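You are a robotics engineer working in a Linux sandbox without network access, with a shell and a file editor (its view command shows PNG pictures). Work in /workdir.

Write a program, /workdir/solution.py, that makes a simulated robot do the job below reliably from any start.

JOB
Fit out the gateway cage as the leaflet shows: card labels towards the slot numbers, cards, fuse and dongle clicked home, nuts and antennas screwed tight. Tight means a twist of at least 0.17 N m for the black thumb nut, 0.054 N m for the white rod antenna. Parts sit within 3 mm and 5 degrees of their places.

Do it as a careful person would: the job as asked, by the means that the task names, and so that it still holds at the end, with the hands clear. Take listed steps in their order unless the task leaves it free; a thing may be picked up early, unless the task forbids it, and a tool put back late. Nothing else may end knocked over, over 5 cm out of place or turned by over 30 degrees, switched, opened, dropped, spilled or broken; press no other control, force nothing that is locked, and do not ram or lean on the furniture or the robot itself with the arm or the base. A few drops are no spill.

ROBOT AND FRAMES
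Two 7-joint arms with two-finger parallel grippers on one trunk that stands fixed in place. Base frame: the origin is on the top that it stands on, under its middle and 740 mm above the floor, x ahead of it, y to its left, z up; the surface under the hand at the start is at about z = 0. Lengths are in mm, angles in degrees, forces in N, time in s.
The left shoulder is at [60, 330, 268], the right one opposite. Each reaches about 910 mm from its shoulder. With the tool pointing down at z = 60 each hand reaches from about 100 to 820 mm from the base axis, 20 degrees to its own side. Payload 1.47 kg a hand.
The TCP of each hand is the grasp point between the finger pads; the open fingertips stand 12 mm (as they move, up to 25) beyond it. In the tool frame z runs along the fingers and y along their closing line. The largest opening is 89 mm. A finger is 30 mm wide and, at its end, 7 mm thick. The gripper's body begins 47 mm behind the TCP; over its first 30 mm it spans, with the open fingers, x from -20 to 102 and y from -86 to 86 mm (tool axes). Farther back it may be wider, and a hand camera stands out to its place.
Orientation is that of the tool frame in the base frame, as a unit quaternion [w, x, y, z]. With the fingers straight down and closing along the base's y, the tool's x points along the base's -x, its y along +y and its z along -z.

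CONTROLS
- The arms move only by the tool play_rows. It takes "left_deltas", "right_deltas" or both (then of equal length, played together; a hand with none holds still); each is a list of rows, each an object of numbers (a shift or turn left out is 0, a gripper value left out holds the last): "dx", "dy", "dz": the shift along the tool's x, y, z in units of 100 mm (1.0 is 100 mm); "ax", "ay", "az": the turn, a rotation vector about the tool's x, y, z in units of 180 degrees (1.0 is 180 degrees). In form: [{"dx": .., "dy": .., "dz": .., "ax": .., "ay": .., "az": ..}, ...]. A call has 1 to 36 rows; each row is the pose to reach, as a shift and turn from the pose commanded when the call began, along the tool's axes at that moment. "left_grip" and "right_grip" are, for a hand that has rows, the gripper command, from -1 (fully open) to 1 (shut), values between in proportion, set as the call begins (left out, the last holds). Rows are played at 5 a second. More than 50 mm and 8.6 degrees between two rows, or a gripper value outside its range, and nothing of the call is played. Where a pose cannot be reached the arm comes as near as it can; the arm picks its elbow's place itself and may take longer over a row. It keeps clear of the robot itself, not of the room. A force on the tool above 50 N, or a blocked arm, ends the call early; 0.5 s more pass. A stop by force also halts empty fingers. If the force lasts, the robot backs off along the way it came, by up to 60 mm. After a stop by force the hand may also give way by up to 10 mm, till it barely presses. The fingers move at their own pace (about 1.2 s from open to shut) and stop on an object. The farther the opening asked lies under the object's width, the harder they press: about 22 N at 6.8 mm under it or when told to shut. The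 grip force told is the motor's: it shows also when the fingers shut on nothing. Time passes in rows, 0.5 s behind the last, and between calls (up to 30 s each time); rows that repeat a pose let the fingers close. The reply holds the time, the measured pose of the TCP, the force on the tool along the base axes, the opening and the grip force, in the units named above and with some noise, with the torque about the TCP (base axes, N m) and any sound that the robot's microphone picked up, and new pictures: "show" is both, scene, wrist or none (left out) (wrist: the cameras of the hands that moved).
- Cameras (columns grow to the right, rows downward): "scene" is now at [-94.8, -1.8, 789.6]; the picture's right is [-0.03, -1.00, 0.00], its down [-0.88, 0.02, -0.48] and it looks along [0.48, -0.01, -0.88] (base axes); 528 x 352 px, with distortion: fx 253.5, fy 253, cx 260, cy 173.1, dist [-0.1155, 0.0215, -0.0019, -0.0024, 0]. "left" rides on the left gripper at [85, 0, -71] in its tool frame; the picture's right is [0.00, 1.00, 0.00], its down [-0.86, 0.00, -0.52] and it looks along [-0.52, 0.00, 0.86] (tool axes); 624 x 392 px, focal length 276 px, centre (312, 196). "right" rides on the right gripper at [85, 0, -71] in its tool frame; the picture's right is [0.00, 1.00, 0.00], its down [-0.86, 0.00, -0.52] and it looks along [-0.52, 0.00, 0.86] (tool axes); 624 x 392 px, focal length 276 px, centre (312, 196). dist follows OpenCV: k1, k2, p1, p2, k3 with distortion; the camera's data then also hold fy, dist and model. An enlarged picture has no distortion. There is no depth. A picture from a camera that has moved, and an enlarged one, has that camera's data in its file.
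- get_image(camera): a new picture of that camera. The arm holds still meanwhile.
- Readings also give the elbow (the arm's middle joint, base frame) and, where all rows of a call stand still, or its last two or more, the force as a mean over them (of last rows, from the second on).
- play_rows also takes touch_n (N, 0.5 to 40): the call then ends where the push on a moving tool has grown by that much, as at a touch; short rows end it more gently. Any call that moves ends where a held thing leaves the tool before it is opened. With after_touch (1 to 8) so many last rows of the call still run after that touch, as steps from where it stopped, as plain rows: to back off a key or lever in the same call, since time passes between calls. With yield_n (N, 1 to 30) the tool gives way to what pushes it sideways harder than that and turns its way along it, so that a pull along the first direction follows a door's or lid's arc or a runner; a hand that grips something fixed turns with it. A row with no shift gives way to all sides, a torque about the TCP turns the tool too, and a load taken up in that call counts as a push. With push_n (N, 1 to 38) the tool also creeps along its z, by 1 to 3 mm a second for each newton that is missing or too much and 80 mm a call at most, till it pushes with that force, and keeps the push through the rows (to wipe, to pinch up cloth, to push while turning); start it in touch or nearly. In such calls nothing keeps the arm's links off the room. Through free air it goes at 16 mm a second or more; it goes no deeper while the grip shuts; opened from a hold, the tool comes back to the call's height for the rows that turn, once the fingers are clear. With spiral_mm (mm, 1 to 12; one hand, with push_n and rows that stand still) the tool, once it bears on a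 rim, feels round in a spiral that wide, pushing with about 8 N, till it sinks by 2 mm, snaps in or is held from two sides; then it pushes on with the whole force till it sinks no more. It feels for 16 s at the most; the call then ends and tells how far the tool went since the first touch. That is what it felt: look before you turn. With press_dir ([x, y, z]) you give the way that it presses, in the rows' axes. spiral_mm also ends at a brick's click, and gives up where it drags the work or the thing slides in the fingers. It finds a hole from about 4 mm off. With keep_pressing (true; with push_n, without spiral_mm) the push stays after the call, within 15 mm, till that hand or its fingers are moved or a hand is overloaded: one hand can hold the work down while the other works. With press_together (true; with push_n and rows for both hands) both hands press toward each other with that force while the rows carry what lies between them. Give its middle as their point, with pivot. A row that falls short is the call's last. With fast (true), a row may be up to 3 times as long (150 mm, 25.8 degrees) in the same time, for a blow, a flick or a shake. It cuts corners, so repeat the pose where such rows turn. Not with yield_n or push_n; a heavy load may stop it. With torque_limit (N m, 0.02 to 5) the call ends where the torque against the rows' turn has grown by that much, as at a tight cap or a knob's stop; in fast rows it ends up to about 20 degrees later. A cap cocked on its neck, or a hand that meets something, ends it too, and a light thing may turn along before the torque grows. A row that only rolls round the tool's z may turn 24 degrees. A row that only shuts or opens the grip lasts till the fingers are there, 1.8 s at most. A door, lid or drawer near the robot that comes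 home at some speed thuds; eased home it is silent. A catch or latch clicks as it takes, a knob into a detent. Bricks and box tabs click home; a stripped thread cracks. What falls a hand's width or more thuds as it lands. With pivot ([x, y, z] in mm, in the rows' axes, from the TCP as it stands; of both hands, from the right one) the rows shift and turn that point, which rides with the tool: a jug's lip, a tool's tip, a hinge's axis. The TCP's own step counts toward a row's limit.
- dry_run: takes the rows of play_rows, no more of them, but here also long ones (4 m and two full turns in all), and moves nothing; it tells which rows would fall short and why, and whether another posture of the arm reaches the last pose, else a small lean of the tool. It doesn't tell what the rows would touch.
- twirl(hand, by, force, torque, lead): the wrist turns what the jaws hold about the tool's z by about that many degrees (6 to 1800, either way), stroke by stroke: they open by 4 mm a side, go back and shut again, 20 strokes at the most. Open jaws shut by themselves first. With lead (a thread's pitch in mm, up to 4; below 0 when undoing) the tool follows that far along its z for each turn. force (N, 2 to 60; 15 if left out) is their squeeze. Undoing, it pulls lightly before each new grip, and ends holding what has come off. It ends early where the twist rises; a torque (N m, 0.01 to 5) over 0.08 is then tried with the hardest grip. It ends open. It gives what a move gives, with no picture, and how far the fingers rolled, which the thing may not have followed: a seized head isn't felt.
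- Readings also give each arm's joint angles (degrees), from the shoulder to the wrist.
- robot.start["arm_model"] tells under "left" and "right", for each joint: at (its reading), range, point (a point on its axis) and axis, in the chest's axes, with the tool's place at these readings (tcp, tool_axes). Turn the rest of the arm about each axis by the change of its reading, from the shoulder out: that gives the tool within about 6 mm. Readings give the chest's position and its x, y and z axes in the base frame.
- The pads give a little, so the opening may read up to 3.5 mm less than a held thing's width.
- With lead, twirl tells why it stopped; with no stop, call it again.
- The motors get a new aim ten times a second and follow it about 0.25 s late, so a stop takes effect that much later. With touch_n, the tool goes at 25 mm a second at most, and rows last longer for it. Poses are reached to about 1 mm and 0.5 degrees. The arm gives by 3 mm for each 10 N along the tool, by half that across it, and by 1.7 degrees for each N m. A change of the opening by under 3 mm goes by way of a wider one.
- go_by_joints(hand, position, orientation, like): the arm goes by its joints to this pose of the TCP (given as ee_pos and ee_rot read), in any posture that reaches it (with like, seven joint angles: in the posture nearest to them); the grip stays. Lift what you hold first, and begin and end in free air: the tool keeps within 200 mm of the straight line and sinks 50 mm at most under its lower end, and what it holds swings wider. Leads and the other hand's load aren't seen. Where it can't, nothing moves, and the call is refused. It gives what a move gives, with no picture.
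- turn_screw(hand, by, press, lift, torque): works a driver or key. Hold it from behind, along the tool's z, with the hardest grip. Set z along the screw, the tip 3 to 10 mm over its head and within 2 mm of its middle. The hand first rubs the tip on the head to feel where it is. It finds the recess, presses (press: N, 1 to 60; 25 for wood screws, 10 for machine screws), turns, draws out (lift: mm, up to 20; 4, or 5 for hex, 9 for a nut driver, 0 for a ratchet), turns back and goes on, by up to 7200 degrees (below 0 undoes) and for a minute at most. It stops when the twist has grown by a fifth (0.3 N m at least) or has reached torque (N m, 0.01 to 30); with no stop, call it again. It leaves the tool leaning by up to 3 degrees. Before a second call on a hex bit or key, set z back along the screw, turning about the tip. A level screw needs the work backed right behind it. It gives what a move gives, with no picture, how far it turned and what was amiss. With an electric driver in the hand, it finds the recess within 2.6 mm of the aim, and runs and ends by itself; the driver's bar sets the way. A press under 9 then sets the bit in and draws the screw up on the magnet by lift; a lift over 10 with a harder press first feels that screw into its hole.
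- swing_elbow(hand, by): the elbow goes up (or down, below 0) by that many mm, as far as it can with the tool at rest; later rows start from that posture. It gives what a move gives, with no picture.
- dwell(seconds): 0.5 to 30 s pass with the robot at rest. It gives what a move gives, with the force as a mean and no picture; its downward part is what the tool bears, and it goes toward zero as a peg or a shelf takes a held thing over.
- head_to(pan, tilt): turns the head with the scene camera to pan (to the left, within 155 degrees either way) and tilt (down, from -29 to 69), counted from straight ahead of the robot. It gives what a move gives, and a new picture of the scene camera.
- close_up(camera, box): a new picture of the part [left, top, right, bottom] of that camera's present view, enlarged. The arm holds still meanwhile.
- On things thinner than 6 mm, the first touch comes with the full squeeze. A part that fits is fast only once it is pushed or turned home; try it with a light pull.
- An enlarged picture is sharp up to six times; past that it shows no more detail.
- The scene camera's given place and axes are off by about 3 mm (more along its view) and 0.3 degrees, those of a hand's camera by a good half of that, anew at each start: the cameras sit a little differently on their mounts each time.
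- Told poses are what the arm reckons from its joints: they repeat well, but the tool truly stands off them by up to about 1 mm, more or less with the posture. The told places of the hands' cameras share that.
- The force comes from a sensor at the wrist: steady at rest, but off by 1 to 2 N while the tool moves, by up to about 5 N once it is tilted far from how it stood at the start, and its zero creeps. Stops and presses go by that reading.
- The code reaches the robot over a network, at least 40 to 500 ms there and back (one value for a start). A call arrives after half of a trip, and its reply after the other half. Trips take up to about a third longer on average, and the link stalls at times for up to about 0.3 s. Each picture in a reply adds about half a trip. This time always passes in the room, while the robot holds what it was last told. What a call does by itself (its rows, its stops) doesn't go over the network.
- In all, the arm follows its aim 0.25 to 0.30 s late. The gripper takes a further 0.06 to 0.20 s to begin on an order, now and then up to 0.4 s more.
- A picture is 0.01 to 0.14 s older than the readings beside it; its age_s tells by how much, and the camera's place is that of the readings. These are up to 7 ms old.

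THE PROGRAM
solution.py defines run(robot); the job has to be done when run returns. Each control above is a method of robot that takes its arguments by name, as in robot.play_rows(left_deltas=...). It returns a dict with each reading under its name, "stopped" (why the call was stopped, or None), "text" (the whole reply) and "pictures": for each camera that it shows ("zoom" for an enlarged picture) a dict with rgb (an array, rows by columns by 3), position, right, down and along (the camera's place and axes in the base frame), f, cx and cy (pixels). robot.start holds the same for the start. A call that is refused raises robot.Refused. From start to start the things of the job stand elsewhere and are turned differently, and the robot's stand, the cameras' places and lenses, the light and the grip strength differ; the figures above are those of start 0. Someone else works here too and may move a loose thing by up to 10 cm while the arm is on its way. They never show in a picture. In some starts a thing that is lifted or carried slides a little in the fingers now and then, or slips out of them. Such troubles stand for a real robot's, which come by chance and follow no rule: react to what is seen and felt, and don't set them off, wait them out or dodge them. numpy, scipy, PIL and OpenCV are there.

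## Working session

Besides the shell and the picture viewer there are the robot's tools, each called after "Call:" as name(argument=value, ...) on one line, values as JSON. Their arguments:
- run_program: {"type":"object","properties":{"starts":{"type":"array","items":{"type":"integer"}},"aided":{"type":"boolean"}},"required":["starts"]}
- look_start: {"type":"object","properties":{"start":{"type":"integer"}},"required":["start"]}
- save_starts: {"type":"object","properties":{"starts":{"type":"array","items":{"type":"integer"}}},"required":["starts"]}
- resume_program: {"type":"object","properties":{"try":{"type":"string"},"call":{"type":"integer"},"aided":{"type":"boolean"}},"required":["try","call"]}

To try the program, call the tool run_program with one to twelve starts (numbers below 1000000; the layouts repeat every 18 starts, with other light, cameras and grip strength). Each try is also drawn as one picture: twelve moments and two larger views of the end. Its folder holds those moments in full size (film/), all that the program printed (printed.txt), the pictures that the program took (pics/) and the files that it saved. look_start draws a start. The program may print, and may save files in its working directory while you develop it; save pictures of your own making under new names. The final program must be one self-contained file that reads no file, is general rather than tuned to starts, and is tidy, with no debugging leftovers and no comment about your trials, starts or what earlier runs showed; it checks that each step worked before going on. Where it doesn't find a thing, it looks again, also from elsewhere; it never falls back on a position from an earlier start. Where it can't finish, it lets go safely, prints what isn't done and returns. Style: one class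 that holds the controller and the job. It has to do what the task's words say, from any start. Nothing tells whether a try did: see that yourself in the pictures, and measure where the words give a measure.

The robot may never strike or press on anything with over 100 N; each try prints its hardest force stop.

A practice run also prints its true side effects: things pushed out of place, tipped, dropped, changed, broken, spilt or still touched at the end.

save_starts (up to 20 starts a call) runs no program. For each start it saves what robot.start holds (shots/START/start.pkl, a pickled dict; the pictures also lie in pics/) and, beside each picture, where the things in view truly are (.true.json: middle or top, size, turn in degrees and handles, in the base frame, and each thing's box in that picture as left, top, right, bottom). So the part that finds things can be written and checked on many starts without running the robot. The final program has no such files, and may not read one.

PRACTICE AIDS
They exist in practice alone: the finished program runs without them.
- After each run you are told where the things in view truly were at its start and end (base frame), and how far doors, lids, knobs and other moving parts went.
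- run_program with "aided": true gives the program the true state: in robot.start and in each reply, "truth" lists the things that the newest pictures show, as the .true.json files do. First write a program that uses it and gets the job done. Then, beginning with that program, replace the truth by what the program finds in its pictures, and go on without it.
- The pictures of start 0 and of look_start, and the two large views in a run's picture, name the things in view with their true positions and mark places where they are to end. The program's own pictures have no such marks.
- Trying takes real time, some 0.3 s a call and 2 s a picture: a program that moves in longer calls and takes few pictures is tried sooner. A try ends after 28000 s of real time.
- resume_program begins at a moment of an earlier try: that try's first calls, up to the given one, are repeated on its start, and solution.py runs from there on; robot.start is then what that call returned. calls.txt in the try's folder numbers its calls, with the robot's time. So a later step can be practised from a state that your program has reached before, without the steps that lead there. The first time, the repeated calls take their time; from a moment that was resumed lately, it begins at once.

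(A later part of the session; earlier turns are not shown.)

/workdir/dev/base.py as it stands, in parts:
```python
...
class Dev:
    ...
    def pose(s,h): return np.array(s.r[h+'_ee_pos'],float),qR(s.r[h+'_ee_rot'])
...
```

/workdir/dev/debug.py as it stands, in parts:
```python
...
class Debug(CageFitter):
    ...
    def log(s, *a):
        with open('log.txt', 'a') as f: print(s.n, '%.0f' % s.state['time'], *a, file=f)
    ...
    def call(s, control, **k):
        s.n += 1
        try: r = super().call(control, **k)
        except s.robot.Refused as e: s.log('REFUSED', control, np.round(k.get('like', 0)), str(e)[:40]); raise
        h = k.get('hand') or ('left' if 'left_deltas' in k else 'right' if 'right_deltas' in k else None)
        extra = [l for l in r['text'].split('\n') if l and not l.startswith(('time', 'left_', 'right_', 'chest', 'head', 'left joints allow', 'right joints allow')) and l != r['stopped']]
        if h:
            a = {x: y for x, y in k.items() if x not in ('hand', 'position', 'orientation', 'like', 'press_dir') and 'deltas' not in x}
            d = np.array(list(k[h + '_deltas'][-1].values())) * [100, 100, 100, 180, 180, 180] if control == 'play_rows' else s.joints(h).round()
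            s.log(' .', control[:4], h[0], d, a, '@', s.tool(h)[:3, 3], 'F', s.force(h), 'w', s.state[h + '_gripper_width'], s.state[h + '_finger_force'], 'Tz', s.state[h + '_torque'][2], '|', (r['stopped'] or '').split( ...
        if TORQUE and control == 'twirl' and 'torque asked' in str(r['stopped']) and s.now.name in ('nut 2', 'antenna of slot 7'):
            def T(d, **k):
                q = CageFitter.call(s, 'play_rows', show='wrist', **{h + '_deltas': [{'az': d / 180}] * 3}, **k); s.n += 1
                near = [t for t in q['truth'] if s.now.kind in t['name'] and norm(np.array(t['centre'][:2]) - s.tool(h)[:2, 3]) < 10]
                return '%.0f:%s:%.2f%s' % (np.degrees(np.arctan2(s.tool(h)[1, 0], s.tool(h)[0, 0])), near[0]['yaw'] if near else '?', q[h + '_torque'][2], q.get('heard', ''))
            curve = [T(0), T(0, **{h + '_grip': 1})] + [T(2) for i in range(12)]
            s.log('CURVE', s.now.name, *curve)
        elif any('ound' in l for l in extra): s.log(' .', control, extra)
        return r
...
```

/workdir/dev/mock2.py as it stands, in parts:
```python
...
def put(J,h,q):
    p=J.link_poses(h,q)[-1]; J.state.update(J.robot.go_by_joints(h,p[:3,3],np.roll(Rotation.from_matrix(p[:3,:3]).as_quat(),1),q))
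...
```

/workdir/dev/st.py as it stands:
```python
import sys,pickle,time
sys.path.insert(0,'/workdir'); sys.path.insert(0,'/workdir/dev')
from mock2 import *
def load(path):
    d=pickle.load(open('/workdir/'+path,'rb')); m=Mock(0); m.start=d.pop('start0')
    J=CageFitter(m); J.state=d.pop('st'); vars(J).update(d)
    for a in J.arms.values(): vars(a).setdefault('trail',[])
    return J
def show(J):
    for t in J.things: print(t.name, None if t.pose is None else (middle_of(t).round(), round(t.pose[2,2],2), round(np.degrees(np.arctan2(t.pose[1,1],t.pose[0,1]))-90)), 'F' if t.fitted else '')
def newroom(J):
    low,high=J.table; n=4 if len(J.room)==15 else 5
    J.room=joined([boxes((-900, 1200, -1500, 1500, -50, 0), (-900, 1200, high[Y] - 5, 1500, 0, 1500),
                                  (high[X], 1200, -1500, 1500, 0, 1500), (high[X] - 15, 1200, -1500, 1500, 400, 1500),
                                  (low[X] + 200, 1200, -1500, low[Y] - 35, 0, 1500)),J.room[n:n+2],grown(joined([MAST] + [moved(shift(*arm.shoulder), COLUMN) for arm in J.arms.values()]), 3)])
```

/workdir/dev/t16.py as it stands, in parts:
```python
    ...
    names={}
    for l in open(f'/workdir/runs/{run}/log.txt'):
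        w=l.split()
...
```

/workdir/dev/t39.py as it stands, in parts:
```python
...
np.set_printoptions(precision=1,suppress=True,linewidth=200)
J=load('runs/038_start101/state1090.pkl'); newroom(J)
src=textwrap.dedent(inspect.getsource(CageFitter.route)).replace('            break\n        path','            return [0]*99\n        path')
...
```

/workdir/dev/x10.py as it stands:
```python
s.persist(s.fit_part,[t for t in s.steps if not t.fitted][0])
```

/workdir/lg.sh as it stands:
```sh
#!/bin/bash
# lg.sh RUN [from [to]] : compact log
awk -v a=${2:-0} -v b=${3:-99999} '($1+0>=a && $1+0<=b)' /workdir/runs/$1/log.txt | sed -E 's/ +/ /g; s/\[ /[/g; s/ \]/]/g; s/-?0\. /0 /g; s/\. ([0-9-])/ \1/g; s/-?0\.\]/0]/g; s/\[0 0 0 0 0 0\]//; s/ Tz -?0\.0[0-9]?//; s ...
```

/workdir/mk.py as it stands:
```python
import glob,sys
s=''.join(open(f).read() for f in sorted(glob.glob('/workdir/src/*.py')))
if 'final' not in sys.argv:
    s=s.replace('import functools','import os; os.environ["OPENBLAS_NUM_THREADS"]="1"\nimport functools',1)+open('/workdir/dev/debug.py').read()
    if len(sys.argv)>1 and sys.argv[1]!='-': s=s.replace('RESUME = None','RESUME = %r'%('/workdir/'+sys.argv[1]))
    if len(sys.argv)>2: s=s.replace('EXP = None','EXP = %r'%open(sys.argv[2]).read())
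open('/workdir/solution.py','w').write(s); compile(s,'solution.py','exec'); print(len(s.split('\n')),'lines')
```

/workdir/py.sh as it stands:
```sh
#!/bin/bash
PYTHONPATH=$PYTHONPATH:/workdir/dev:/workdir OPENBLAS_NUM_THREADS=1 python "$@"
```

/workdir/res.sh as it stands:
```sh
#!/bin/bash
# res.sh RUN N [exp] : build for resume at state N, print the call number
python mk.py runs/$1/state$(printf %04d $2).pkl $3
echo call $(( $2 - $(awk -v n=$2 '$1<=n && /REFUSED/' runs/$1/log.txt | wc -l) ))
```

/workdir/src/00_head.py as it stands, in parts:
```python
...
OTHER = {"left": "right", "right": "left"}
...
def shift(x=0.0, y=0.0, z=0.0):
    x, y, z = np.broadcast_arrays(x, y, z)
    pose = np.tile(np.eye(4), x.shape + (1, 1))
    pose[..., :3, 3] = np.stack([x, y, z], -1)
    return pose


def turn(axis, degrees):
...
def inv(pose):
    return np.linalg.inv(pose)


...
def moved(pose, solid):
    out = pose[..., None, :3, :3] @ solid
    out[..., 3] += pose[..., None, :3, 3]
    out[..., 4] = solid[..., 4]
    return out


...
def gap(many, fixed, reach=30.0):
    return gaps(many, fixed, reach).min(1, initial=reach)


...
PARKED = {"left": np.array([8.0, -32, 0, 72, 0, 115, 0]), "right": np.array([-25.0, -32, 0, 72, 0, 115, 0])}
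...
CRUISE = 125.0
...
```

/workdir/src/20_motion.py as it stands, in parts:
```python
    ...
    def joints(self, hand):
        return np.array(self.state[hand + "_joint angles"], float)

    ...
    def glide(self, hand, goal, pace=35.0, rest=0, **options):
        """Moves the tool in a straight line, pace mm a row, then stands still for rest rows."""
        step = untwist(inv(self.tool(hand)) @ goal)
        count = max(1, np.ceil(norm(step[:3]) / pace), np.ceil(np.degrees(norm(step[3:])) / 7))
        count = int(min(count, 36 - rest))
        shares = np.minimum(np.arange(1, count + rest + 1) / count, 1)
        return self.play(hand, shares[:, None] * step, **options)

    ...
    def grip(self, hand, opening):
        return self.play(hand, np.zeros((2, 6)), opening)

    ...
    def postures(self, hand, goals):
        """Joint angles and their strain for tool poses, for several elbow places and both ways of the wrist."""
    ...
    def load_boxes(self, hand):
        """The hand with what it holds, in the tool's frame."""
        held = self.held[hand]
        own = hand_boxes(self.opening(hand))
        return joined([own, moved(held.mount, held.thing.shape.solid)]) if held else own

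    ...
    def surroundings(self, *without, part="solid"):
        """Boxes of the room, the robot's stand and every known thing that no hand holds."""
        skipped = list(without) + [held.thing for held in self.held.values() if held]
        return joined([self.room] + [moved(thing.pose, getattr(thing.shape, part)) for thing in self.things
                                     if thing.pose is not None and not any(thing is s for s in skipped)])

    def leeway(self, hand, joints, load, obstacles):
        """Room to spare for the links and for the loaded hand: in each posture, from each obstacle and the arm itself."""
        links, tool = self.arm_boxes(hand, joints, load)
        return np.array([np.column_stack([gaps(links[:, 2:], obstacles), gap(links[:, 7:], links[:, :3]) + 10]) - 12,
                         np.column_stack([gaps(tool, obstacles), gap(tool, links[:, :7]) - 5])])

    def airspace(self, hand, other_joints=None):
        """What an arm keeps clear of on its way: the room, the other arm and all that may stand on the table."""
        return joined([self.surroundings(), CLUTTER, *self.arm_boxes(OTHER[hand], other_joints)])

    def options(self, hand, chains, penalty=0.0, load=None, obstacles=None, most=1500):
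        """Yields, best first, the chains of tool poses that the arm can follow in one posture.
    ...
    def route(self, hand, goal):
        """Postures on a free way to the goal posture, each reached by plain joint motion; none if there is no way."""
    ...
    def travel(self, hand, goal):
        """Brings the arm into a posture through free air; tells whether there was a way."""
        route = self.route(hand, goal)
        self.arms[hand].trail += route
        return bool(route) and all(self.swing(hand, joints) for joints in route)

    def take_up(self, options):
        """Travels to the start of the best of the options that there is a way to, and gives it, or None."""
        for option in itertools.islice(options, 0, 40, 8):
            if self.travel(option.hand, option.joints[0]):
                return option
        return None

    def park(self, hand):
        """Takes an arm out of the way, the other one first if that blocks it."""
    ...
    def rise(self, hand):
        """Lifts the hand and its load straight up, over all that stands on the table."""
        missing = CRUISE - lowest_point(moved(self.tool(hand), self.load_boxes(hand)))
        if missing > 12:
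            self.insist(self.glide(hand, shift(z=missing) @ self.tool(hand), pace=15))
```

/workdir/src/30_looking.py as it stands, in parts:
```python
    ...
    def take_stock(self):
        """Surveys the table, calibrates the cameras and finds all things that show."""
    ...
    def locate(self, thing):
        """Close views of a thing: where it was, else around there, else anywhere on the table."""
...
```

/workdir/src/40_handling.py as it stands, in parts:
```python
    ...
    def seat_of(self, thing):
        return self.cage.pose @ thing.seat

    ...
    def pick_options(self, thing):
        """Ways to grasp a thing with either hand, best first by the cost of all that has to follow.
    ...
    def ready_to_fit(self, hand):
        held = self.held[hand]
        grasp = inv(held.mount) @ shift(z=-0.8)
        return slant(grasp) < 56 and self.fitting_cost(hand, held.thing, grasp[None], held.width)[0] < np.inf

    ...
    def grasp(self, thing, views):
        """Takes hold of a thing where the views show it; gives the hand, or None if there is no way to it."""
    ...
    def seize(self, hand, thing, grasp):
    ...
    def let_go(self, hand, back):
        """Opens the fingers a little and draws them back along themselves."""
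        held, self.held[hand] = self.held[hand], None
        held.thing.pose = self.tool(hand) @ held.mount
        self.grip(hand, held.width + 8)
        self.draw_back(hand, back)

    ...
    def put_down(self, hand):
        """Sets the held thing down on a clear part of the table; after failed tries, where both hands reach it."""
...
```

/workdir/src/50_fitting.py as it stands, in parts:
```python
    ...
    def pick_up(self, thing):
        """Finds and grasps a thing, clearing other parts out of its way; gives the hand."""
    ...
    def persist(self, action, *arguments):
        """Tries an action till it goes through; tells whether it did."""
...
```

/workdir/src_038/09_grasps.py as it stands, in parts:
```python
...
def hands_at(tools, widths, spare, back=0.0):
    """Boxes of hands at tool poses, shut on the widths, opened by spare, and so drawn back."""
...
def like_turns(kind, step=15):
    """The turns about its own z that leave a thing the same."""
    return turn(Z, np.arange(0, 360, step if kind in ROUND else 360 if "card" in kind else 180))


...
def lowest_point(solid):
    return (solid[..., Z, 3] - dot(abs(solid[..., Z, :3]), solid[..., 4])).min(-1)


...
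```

```bash
cd /workdir; grep "no way to the seat" runs/032_start47/log.txt runs/038_start103/log.txt | cut -c1-100; cat > dev/t40.py <<'E'
from st import *
import glob
np.set_printoptions(precision=1,suppress=True,linewidth=200)
for run,stn,n,hand,q in (('041_start126',444,513,'left',[-13,37,1,88,44,110,34]),('038_start101',0,676,'right',None),('038_start101',1174,1315,'right',[50,15,20,153,-168,-40,-165])):
    f=max(f for f in glob.glob(f'runs/{run}/state*.pkl') if int(f[-8:-4])<n)
    J=load(f); newroom(J) if len(J.room)==15 else 0
    e=pickle.load(open(f'runs/{run}/ev/{n:04d}_H1.pkl','rb')); t=[t for t in J.steps if not t.fitted][0]
    if q is None:
        l=[l for l in open(f'runs/{run}/log.txt') if l.split()[0].isdigit() and int(l.split()[0])<n and 'go_b '+hand[0] in l][-1]; q=np.array(l.split('[')[1].split(']')[0].split(),float)
    mount=inv(e['tool'])@e['pose']; J.held[hand]=held=Record(thing=t,mount=mount,width=e['width']); J.state[hand+'_gripper_width']=e['width']
    tool=shift(z=max(0,CRUISE-lowest_point(moved(e['tool'],J.load_boxes(hand)))))@e['tool']
    j,s=J.postures(hand,tool); k=abs(j-q).sum(1).argmin(); put(J,hand,j[k]); put(J,OTHER[hand],PARKED[OTHER[hand]])
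    tools = J.seat_of(t) @ like_turns(t.kind) @ inv(mount)
    room = gap(hands_at(tools, held.width, 8), J.surroundings(), 4)
    print(run,t.name,j[k],'room',room, 'ready',J.ready_to_fit(hand))
    tools, room = tools[room > 0], room[room > 0]
    lift = np.maximum(CRUISE - lowest_point(moved(tools, J.load_boxes(hand))), t.entry + 20)
    O=list(itertools.islice(J.options(hand, np.stack([shift(z=lift) @ tools, tools], 1), 10 * (4 - room)),0,40))
    print(len(O),J.leeway(hand,j[k][None],J.load_boxes(hand),J.airspace(hand)).min(-1).ravel())
    for o in O[::8]: print(o.cost.round(),o.joints[0],[len(J.route(hand,o.joints[0])) for _ in range(6)])
E
./py.sh dev/t40.py
```

```text
runs/032_start47/log.txt:1021 2005 SAY there is no way to the seat of the fuse
runs/038_start103/log.txt:394 583 SAY there is no way to the seat of the red card of slot 1
041_start126 yellow card of slot 3 [ -8.8  30.7   0.   96.3  47.3 107.4  34.8] room [-0.1] ready False
0 [18. 20.]
038_start101 green card of slot 5 [-68.1  95.1  90.  104.1 -18.4 115.8 -77.2] room [0.9] ready True
14 [13.6 25. ]
37.0 [ 57.1  -8.2   0.  126.5  -0.   61.9  60.7] [3, 3, 4, 3, 3, 3]
75.0 [  86.9   25.3  -42.    91.2 -162.4  -70.6 -134.7] [0, 0, 0, 0, 6, 0]
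038_start101 fuse [  33.7  -28.5   85.   146.8 -168.2  -61.7  133.6] room [ 4.   4.   4.   4.   4.   4.   4.   4.   3.   1.5  0.5 -4.5 -4.4 -1.4  0.8 -1.5 -4.5 -4.5  0.6  1.4  2.   4.   4.   4. ] ready True
40 [-47.9 -16.9]
6.0 [ 78.2  19.7   0.  102.  -11.2  85.9 -20.2] [0, 0, 0, 0, 0, 0]
8.0 [ 58.   12.4   0.  113.1  21.6  76.7  36.8] [0, 0, 0, 0, 0, 0]
9.0 [ 76.9  20.5 -15.  101.6  15.   87.1  14.9] [0, 0, 0, 0, 0, 0]
14.0 [ 33.7  23.4  35.  102.    0.3  85.   27.4] [0, 0, 0, 0, 0, 0]
29.0 [  9.   28.9  60.  107.3  -4.7  79.8  45.3] [0, 0, 0, 0, 0, 0]
```

```bash
cd /workdir; ./res.sh 038_start135 788 dev/x10.py
```

```text
2105 lines
call 786
```

Call:
resume_program(try="038_start135", call=786)

```text
start 135: the program ran to its end; ended at 2065 s after 309 calls; force stops 0; side effects: none; picture: runs/042_start135/film.png
truly, at the start (base frame, mm): gateway cage middle [336.0, -160.0, 51.0], turned -90.0 degrees; white dust filter middle [408.0, -521.0, 48.0], turned -90.0 degrees; lock bar middle [264.0, 125.0, 16.0], turned -90.0 degrees; red supply card middle [408.0, 84.0, 48.0], turned -91.0 degrees; green input card middle [453.0, -161.0, 8.0], turned 177.0 degrees; yellow radio card middle [492.0, 252.0, 49.0], turned -47.0 degrees; black logic card middle [217.0, -114.0, 8.0], turned -16.0 degrees; green input card middle [409.0, 164.0, 48.0], turned -91.0 degrees; blue network card middle [246.0, 35.0, 20.0], turned 180.0 degrees; orange radio card middle [626.0, 118.0, 8.0], turned -1.0 degrees; black thumb nut middle [316.0, 50.0, 13.0], turned 20.0 degrees; black thumb nut middle [160.0, 25.0, 9.0], turned 77.0 degrees; brown fuse carrier middle [419.0, -301.0, 17.0], turned 107.0 degrees; purple licence dongle middle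 [286.0, -470.0, 26.0], turned -90.0 degrees; white rod antenna middle [286.0, -365.0, 36.0], turned -90.0 degrees; white rod antenna middle [286.0, -415.0, 36.0], turned -90.0 degrees
truly, at the end (base frame, mm): gateway cage middle [336.0, -160.0, 51.0], turned -90.0 degrees; white dust filter middle [336.0, -62.0, 54.0], turned 90.0 degrees; fan cassette middle [336.0, -83.0, 54.0], turned 90.0 degrees; lock bar middle [218.0, -95.0, 56.0], turned -171.0 degrees; red supply card middle [336.0, -109.0, 54.0], turned -90.0 degrees; green input card middle [336.0, -133.0, 54.0], turned -90.0 degrees; yellow radio card middle [336.0, -156.0, 66.0], turned -90.0 degrees; black logic card middle [336.0, -181.0, 54.0], turned -90.0 degrees; green input card middle [336.0, -205.0, 64.0], turned -90.0 degrees; blue network card middle [336.0, -229.0, 67.0], turned -90.0 degrees; orange radio card middle [336.0, -253.0, 54.0], turned -90.0 degrees; black thumb nut middle [322.0, 48.0, 13.0], turned 22.0 degrees; black thumb nut middle [289.0, -45.0, 98.0], turned -8.0 degrees; purple licence dongle middle [286.0, -470.0, 26.0], turned -90.0 degrees; white rod antenna middle [286.0, -365.0, 36.0], turned -90.0 degrees; white rod antenna middle [286.0, -415.0, 36.0], turned -90.0 degrees
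```

```bash
cd /workdir; W=150 ./lg.sh 042_start135 | grep -v "go_b\|OFF" | head -40; grep SAY runs/042_start135/log.txt
```

```text
788 1386 DUMP cpu 1
788 1386 PART nut 1
796 1402 JUDGE nut 1 2 merit 0.16 score 0.23 n 120 at [60.9 -1.8 29.7] up -0.62 fc 0 moved [11 37.1 36 -73 -113.4 37.8]
817 1436 JUDGE nut 1 2 merit 0.91 score 0.96 n 217 at [160.5 25.7 8.4] up 1.00 fc 0 moved [0.1 0.1 0.7 -0.3 -0.9 0]
817 1436 PICK nut 1 80 left cost 29 w 23.7 37.7 [0 0 6.] [0 0 -1.] [57.2 -2.2 15 159.3 0.4 23.2 115.8]
818 1440 l  {g0.15} @ [174.8 -4.4 167.9] F [-0.7 0.2 -0.1] w 38.0 0.1
820 1446 l [-0.6 0 94.8 -0.1 0.1 -0.1] {touch_n: 8} @ [160.5 26 65.] F [-0.9 0.3 -0.4] w 38.0 0.0
822 1448 JUDGE nut 1 3 merit 0.89 score 0.92 n 325 at [160.3 25.6 8.7] up 1.00 fc 0 moved [0.2 -0.3 0.3 -0.5 -0.3 0]
822 1448 JUDGE nut 1 1 merit 0.90 score 0.99 n 107 at [159.9 25.7 8.8] up 1.00 fc 0 moved [0 -0.4 0.1 0.4 0.2 0]
823 1450 l [-0.7 -0.4 8 0.1 -0.1 -0.1] {touch_n: 8} @ [160 25.5 57.2] F [-0.7 0.6 -0.1] w 38.0 0.1
824 1452 l [-0.3 -0.1 27 0 -0.1 -0.1] {touch_n: 5} @ [159.5 25.3 30.2] F [-0.6 0.2 -0.1] w 38.0 0.1
825 1454 l  {g1.0} @ [159.5 25.4 30.3] F [-0.8 0.2 0.1] w 23.2 28.1
826 1456 l [0.1 0 -10 0 0 0] {touch_n: 6} @ [160 25.2 40.3] F [-0.7 0.2 -0.3] w 23.2 27.3
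827 1459 l [0.2 -0.1 -30 0 0 0] {touch_n: 20} @ [159.9 25.9 70.1] F [-0.7 0.5 -0.3] w 23.2 28.6
828 1461 l [0.7 -0.3 -85.4 0 0 0]  @ [160.1 25.6 155.9] F [-0.6 0.4 -0.3] w 23.2 27.9
830 1462 HOLD nut 1 score 0.93 n 80 fc 0 [0 -0.4 0 0 0.3 -0.1]
833 1466 HOLD nut 1 score 0.92 n 80 fc 0 [0 0.2 0.8 0 -0.3 0.3]
835 1468 JUDGE cage 1 merit 0.32 score 0.46 n 1495 at [336.5 -159.9 51.8] up 1.00 fc 0 moved [0.3 0.2 0.2 0 0 0.1]
836 1471 l [-0.8 0 18.8 -0.1 0.3 0] {touch_n: 6} @ [288.7 -46.3 141.3] F [-0.4 0.5 0.4] w 23.2 28.2 | row 3 (left hand): TOUCH 
836 1471 SAY a move was stopped: stopped in row 3 (left hand): the force on the tool changed by as much as was asked; the commanded pose now lies on t
837 1472 l [-0.1 0 -15 0 0 0]  @ [288.9 -46.2 156.6] F [-0.4 0.5 -0.4] w 23.2 27.6
853 1498 l [0.3 -0.1 115.4 0 0 0] {touch_n: 5} @ [163.5 -87.4 41.2] F [-0.4 0.4 -0.5] w 23.2 27.7
854 1500 l [-0.1 -0.6 24.9 0 0 0] {touch_n: 3} @ [163 -87.2 30.3] F [-0.4 0.4 0] w 23.2 27.9 | row 9 (left hand): TOUCH 
855 1502 l  {g0.28} @ [163 -87.2 30.3] F [-0.5 0.3 -0.4] w 31.2 0.0
856 1504 l [0 0 -35 0 0 0]  @ [163 -86.6 65.6] F [-0.5 0.5 -0.3] w 31.2 0.1
857 1506 l [-0.3 0.2 -83.6 0 0 0]  @ [162.7 -87.9 149.1] F [-0.5 0.4 -0.4] w 31.2 0.1
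857 1506 DUMP cpu 10
857 1506 PART nut 1
942 1621 JUDGE cage 40 merit 0.37 score 0.47 n 19260 at [336.3 -159.5 52.5] up 1.00 fc 0 moved [-0.1 0.2 0.1 0.1 0 -0.1]
942 1621 JUDGE tray 40 merit 0.61 score 0.66 n 7911 at [356.2 -444.1 17.6] up 1.00 fc 20 moved [-0.1 0.1 0.5 0 0.1 0.1]
942 1621 JUDGE tray 40 merit 0.69 score 0.74 n 7588 at [360.4 124.1 17.5] up 1.00 fc 20 moved [0.5 -0.2 0.3 0 0 0.1]
952 1670 JUDGE nut 1 2 merit 0.84 score 0.88 n 217 at [163.2 -86.8 8.2] up 1.00 fc 0 moved [-0.6 -0.7 0.1 -1.6 0.7 0]
952 1670 PICK nut 1 80 right cost 63 w 23.7 37.7 [0 0 6.] [0 0 -1.] [66.8 -13.1 0 171.8 2.9 19.9 -123.4]
953 1673 r  {g0.15} @ [306.1 -139.4 154.] F [-0.1 0.2 1.9] w 37.2 0.1
955 1680 r [0 -3.4 95.4 -0.1 0.3 0] {touch_n: 8} @ [162.7 -88.4 64.7] F [-0.4 -0.3 2.1] w 37.2 0.0
957 1681 JUDGE nut 1 3 merit 0.46 score 0.59 n 326 at [163.2 -86.7 8.1] up 1.00 fc 0 moved [0 0 -0.1 -0.2 0.1 0]
957 1681 JUDGE nut 1 1 merit 0.00 score 0.00 n 108 at [163.2 -86.7 8.1] up 1.00 fc 0 moved 
957 1681 SAY the nut 1 has moved
958 1684 r [0.5 2.7 -84.7 0 0 0]  @ [162.8 -88.7 149.1] F [-0.6 -0.6 1.1] w 37.2 0.0
958 1684 DUMP cpu 45
836 1471 SAY a move was stopped: stopped in row 3 (left hand): the force on the tool changed by as much as was asked; the commanded pose now lies on the row's line, as far along as the tool got
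957 1681 SAY the nut 1 has moved
1017 1786 SAY a move was stopped: stopped in row 3 (left hand): the force on the tool changed by as much as was asked; the commanded pose now lies on the row's line, as far along as the tool got
```

```bash
cd /workdir; cat > dev/x11.py <<'E'
s.take_stock()
t=min((t for t in s.steps if t.kind=='nut' and t.pose is not None),key=lambda t:t.pose[2,3]+0.01*abs(t.pose[1,3])); s.now=t
spots=[(65,35),(78,0),(128,270)] if s.cage.pose[1,3]<-100 else [(50,-55),(70,-20),(30,75)]
def plant(xy):
    views=s.locate(t); here=t.pose
    t.pose=shift(*xy); o=s.pick_options(t)[0]; t.pose=here; h=o.hand
    tools=here@turn(Z,np.arange(0,360,15))@o.grasp.pose
    tools=tools[gap(hands_at(tools,24,14,25),s.surroundings(t)[1:],5)>3]
    s.park(OTHER[h]); s.grip(h,38)
    p=s.take_up(s.options(h,np.stack([shift(z=130)@tools@shift(z=-35),tools],1)))
    s.glide(h,p.poses[1]@shift(z=-35),pace=10,touch_n=8)
    g=inv(here)@p.poses[1]; s.seize(h,t,Record(pose=g,settled=g,width=23.7,opening=38)); s.lift(h)
    assert s.travel(h,o.joints[0])
    s.glide(h,o.poses[1]@shift(z=-35),pace=10,touch_n=8); s.glide(h,shift(z=.5)@o.poses[1],pace=3,touch_n=5); s.let_go(h,35); s.rise(h)
def fetch():
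    t.tries+=1; h=s.pick_up(t); s.lift(h); s.put_down(h)
for xy in spots:
    s.log('SAY plant',xy); t.tries=0
    if s.persist(plant,xy): s.log('SAY fetch'); s.log('SAY',s.persist(fetch))
E
python mk.py - dev/x11.py
```

```text
2105 lines
```

Call:
run_program(starts=[9,0], aided=true)

```text
start 9: the program ran to its end; ended at 417 s after 219 calls; force stops 0; side effects: none; picture: runs/043_start9/film.png
truly, at the start (base frame, mm): gateway cage middle [336.0, -160.0, 51.0], turned -90.0 degrees; white dust filter middle [408.0, -521.0, 48.0], turned -90.0 degrees; fan cassette middle [149.0, -439.0, 44.0], turned -22.0 degrees; lock bar middle [264.0, 125.0, 16.0], turned -90.0 degrees; red supply card middle [408.0, 84.0, 48.0], turned -91.0 degrees; green input card middle [453.0, -161.0, 8.0], turned 177.0 degrees; yellow radio card middle [492.0, 252.0, 49.0], turned -47.0 degrees; black logic card middle [217.0, -114.0, 8.0], turned -16.0 degrees; green input card middle [409.0, 164.0, 48.0], turned -91.0 degrees; blue network card middle [246.0, 35.0, 20.0], turned 180.0 degrees; orange radio card middle [626.0, 118.0, 8.0], turned -1.0 degrees; black thumb nut middle [316.0, 50.0, 13.0], turned 20.0 degrees; black thumb nut middle [160.0, 25.0, 9.0], turned 77.0 degrees; brown fuse carrier middle [419.0, -301.0, 17.0], turned 107.0 degrees; purple licence dongle middle [286.0, -470.0, 26.0], turned -90.0 degrees; white rod antenna middle [286.0, -365.0, 36.0], turned -90.0 degrees
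truly, at the end (base frame, mm): gateway cage middle [336.0, -160.0, 51.0], turned -90.0 degrees; white dust filter middle [408.0, -521.0, 48.0], turned -90.0 degrees; fan cassette middle [149.0, -439.0, 44.0], turned -22.0 degrees; lock bar middle [264.0, 125.0, 16.0], turned -90.0 degrees; red supply card middle [408.0, 84.0, 48.0], turned -91.0 degrees; green input card middle [453.0, -161.0, 8.0], turned 177.0 degrees; yellow radio card middle [492.0, 252.0, 49.0], turned -47.0 degrees; black logic card middle [217.0, -114.0, 8.0], turned -16.0 degrees; green input card middle [409.0, 164.0, 48.0], turned -91.0 degrees; blue network card middle [246.0, 35.0, 20.0], turned 180.0 degrees; orange radio card middle [626.0, 118.0, 8.0], turned -1.0 degrees; black thumb nut middle [316.0, 50.0, 13.0], turned 20.0 degrees; black thumb nut middle [88.0, -562.0, 9.0], turned -112.0 degrees; brown fuse carrier middle [419.0, -301.0, 17.0], turned 107.0 degrees; purple licence dongle middle [286.0, -470.0, 26.0], turned -90.0 degrees; white rod antenna middle [286.0, -365.0, 36.0], turned -90.0 degrees
P else job.work()
         ~~~~^^^^^^^^^^^^^^^^^^^^^^^^^^^^^^^^^^^^^^^^^^
  File "<string>", line 19, in <module>
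  File "solution.py", line 1985, in persist
    action(*arguments)
    ~~~~~~^^^^^^^^^^^^
  File "<string>", line 11, in plant
AttributeError: 'NoneType' object has no attribute 'poses'

start 0: the program ran to its end; ended at 938 s after 459 calls; force stops 0; side effects: none; picture: runs/043_start0/film.png
truly, at the start (base frame, mm): gateway cage middle [336.0, -60.0, 51.0], turned -90.0 degrees; white dust filter middle [408.0, -421.0, 48.0], turned -90.0 degrees; fan cassette middle [397.0, -336.0, 48.0], turned -36.0 degrees; lock bar middle [264.0, 224.0, 16.0], turned -90.0 degrees; red supply card middle [408.0, 185.0, 48.0], turned -90.0 degrees; green input card middle [206.0, -186.0, 12.0], turned 167.0 degrees; yellow radio card middle [489.0, 351.0, 49.0], turned 133.0 degrees; black logic card middle [429.0, -201.0, 38.0], turned -89.0 degrees; green input card middle [359.0, 130.0, 48.0], turned -73.0 degrees; blue network card middle [485.0, 60.0, 12.0], turned -25.0 degrees; orange radio card middle [408.0, 224.0, 48.0], turned -90.0 degrees; black thumb nut middle [189.0, -48.0, 9.0], turned -115.0 degrees; black thumb nut middle [163.0, 206.0, 9.0], turned 164.0 degrees; brown fuse carrier middle [486.0, -75.0, 17.0], turned -39.0 degrees; purple licence dongle middle [286.0, -370.0, 26.0], turned -90.0 degrees; white rod antenna middle [286.0, -265.0, 36.0], turned -90.0 degrees
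truly, at the end (base frame, mm): gateway cage middle [336.0, -60.0, 51.0], turned -90.0 degrees; white dust filter middle [408.0, -421.0, 48.0], turned -90.0 degrees; fan cassette middle [397.0, -336.0, 48.0], turned -36.0 degrees; lock bar middle [264.0, 224.0, 16.0], turned -90.0 degrees; red supply card middle [408.0, 185.0, 48.0], turned -90.0 degrees; green input card middle [206.0, -186.0, 12.0], turned 167.0 degrees; yellow radio card middle [489.0, 351.0, 49.0], turned 133.0 degrees; black logic card middle [429.0, -201.0, 38.0], turned -89.0 degrees; green input card middle [359.0, 130.0, 48.0], turned -73.0 degrees; blue network card middle [485.0, 60.0, 12.0], turned -25.0 degrees; orange radio card middle [408.0, 224.0, 48.0], turned -90.0 degrees; black thumb nut middle [141.0, -41.0, 11.0], turned 32.0 degrees; black thumb nut middle [163.0, 206.0, 9.0], turned 164.0 degrees; purple licence dongle middle [286.0, -370.0, 26.0], turned -90.0 degrees; white rod antenna middle [286.0, -265.0, 36.0], turned -90.0 degrees; white rod antenna middle [286.0, -315.0, 36.0], turned -90.0 degrees
```

```bash
cd /workdir; for s in 9 0; do W=150 ./lg.sh 043_start$s | grep "SAY\|PICK\|TOUCH\|Error\|reach\|JUDGE nut . 2" | grep -v "touch_n: 3"; done
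```

```text
145 254 SAY plant (65, 35)
152 268 JUDGE nut 1 2 merit 0.92 score 0.96 n 217 at [159.5 25.1 8.4] up 1.00 fc 0 moved [0.6 -0.6 -0.2 -1.3 -1.9 0]
152 268 PICK nut 1 106 right cost 125 w 23.7 37.7 [2.1 2.1 8.7] [-0.4 -0.4 -0.9] [78.9 21.2 0 125.4 18.7 60.4 20.7]
172 318 SAY fetch
184 337 JUDGE nut 1 2 merit 0.85 score 0.88 n 228 at [65.7 34.8 8.6] up 1.00 fc 0 moved [0.5 0.8 -0.9 0.1 -0.3 0]
184 337 PICK nut 1 60 right cost 126 w 23.7 37.7 [0.3 -0.3 10.7] [0.4 -0.4 -0.9] [79 20.2 0 126.5 19.2 59.9 20.9]
210 398 SAY True
210 398 SAY plant (78, 0)
217 406 JUDGE nut 1 2 merit 0.88 score 0.92 n 218 at [87.9 -562.2 7.9] up 1.00 fc 0 moved [-0.1 0 -0.7 0.1 0.4 0]
217 406 PICK nut 1 295 left cost 105 w 23.7 37.7 [11.8 0 5.5] [-0.3 0 -1.] [78.5 2 0 153.5 29.5 31 52.2]
AttributeError: NoneType object has no attribute poses
161 305 SAY plant (50, -55)
168 317 JUDGE nut 2 2 merit 0.87 score 0.92 n 217 at [189.6 -48.3 6.7] up 1.00 fc 0 moved [0.8 -0.2 -1 0 -2.1 0]
168 317 PICK nut 2 33 left cost 125 w 23.7 37.7 [2.6 -1.5 8.7] [-0.4 0.3 -0.9] [78.7 20.6 0 126.9 26.8 56.4 29.]
175 342 l [-0.5 -1 27.3 0.2 -0.1 -0.1] {touch_n: 5} @ [194.4 -63.7 28.6] F [0.5 0.9 1.1] w 37.8 0.1 | row 10 (left hand): TOUCH 
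188 370 SAY fetch
197 384 JUDGE nut 2 2 merit 0.85 score 0.89 n 223 at [49.5 -54.1 7.7] up 1.00 fc 0 moved [0.8 -1.2 -1.9 0.6 -0.5 0]
197 384 PICK nut 2 0
220 425 SAY there was no way to grasp the nut 2
231 448 JUDGE nut 2 2 merit 0.84 score 0.88 n 228 at [49.4 -54.5 7.5] up 1.00 fc 0 moved [0.3 -0.3 -1.9 -1 -0.4 0]
231 448 PICK nut 2 14 left cost 123 w 23.7 37.7 [0.5 0.1 10.7] [0.5 0.1 -0.9] [80 22.1 0 124.3 23.4 59.4 25.2]
253 501 SAY True
253 501 SAY plant (70, -20)
260 510 JUDGE nut 2 2 merit 0.83 score 0.86 n 227 at [166.5 58.5 9.3] up 1.00 fc 0 moved [-0.4 -0.1 -0.2 -0.4 1 0]
260 510 PICK nut 2 156 left cost 126 w 23.7 37.7 [2.9 -0.8 8.7] [-0.5 0.1 -0.9] [73.3 13.2 0 138.7 33.6 50.3 31.5]
278 558 SAY fetch
285 569 JUDGE nut 2 2 merit 0.82 score 0.86 n 226 at [71.8 -20.5 8.2] up 1.00 fc 0 moved [-0.7 0.3 -1.2 0.1 -0.7 0]
285 569 PICK nut 2 85 left cost 119 w 23.7 37.7 [0.4 0.2 10.7] [0.4 0.2 -0.9] [72.9 13.6 0 138.1 34 51.6 30.3]
309 624 SAY True
309 624 SAY plant (30, 75)
316 633 JUDGE nut 2 2 merit 0.84 score 0.88 n 223 at [142.1 133.5 9.5] up 1.00 fc 0 moved [0.4 -0.2 0.4 -1.2 0.1 0]
316 633 PICK nut 2 18 right cost 126 w 23.7 37.7 [2.6 1.5 8.7] [-0.4 -0.3 -0.9] [81.6 22.8 0 123.5 27.9 56.8 31.3]
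341 694 SAY fetch
352 715 JUDGE nut 2 2 merit 0.86 score 0.90 n 216 at [29.2 76.4 8.7] up 1.00 fc 0 moved [-0.1 -0.1 -0.2 -1.4 2.1 0]
352 715 PICK nut 2 8 left cost 132 w 23.7 37.7 [6.4 -3.7 8.2] [-0.2 0.1 -1.] [45.3 0 20 162.1 -126 -18.2 -121.2]
368 748 SAY there was no way to grasp the nut 2
385 770 PICK nut 2 28 right cost 138 w 23.7 37.7 [-1.5 2.6 8.7] [0.2 -0.4 -0.9] [24.1 41.4 60 124.7 -16.4 52.7 65.1]
391 789 JUDGE nut 2 2 merit 0.86 score 0.89 n 231 at [28.7 76.2 8.] up 1.00 fc 0 moved [0.3 -1.3 -2.2 -1.6 -0.2 0]
403 815 SAY the nut 2 slipped out of the fingers
410 823 JUDGE nut 2 2 merit 0.79 score 0.83 n 227 at [178.3 4.5 10.5] up 0.06 fc 0 moved [-8.7 13 13.2 -87.4 -13.1 37.]
410 823 PICK nut 2 503 left cost 306 w 23.7 37.7 [1.2 4.3 11.5] [0.3 1 0] [69.9 3 0 151.7 0.8 28.8 10.7]
425 857 SAY there is no place to put the nut 2 down
425 857 SAY there is no place to put the nut 2 down
425 857 SAY there is no place to put the nut 2 down
436 882 JUDGE nut 2 2 merit 0.68 score 0.70 n 273 at [178.2 5.8 11.9] up 0.01 fc 0 moved [-0.1 1.7 0 5.4 -0.5 0]
436 882 PICK nut 2 710 right cost 299 w 23.7 37.7 [0.9 3.2 6.5] [0.2 0.9 -0.3] [75.6 8.3 0 143.1 -16.6 39.8 -32.4]
459 937 SAY True
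```

```bash
cd /workdir && wc -l src/*.py && cat mk.py
```

```text
   201 src/00_head.py
    91 src/05_shapes.py
    62 src/06_things.py
   228 src/07_views.py
   231 src/08_search.py
   112 src/09_grasps.py
    48 src/10_class.py
   255 src/20_motion.py
   213 src/30_looking.py
   336 src/40_handling.py
   227 src/50_fitting.py
  2004 total
import glob,sys
s=''.join(open(f).read() for f in sorted(glob.glob('/workdir/src/*.py')))
if 'final' not in sys.argv:
    s=s.replace('import functools','import os; os.environ["OPENBLAS_NUM_THREADS"]="1"\nimport functools',1)+open('/workdir/dev/debug.py').read()
    if len(sys.argv)>1 and sys.argv[1]!='-': s=s.replace('RESUME = None','RESUME = %r'%('/workdir/'+sys.argv[1]))
    if len(sys.argv)>2: s=s.replace('EXP = None','EXP = %r'%open(sys.argv[2]).read())
open('/workdir/solution.py','w').write(s); compile(s,'solution.py','exec'); print(len(s.split('\n')),'lines')
```

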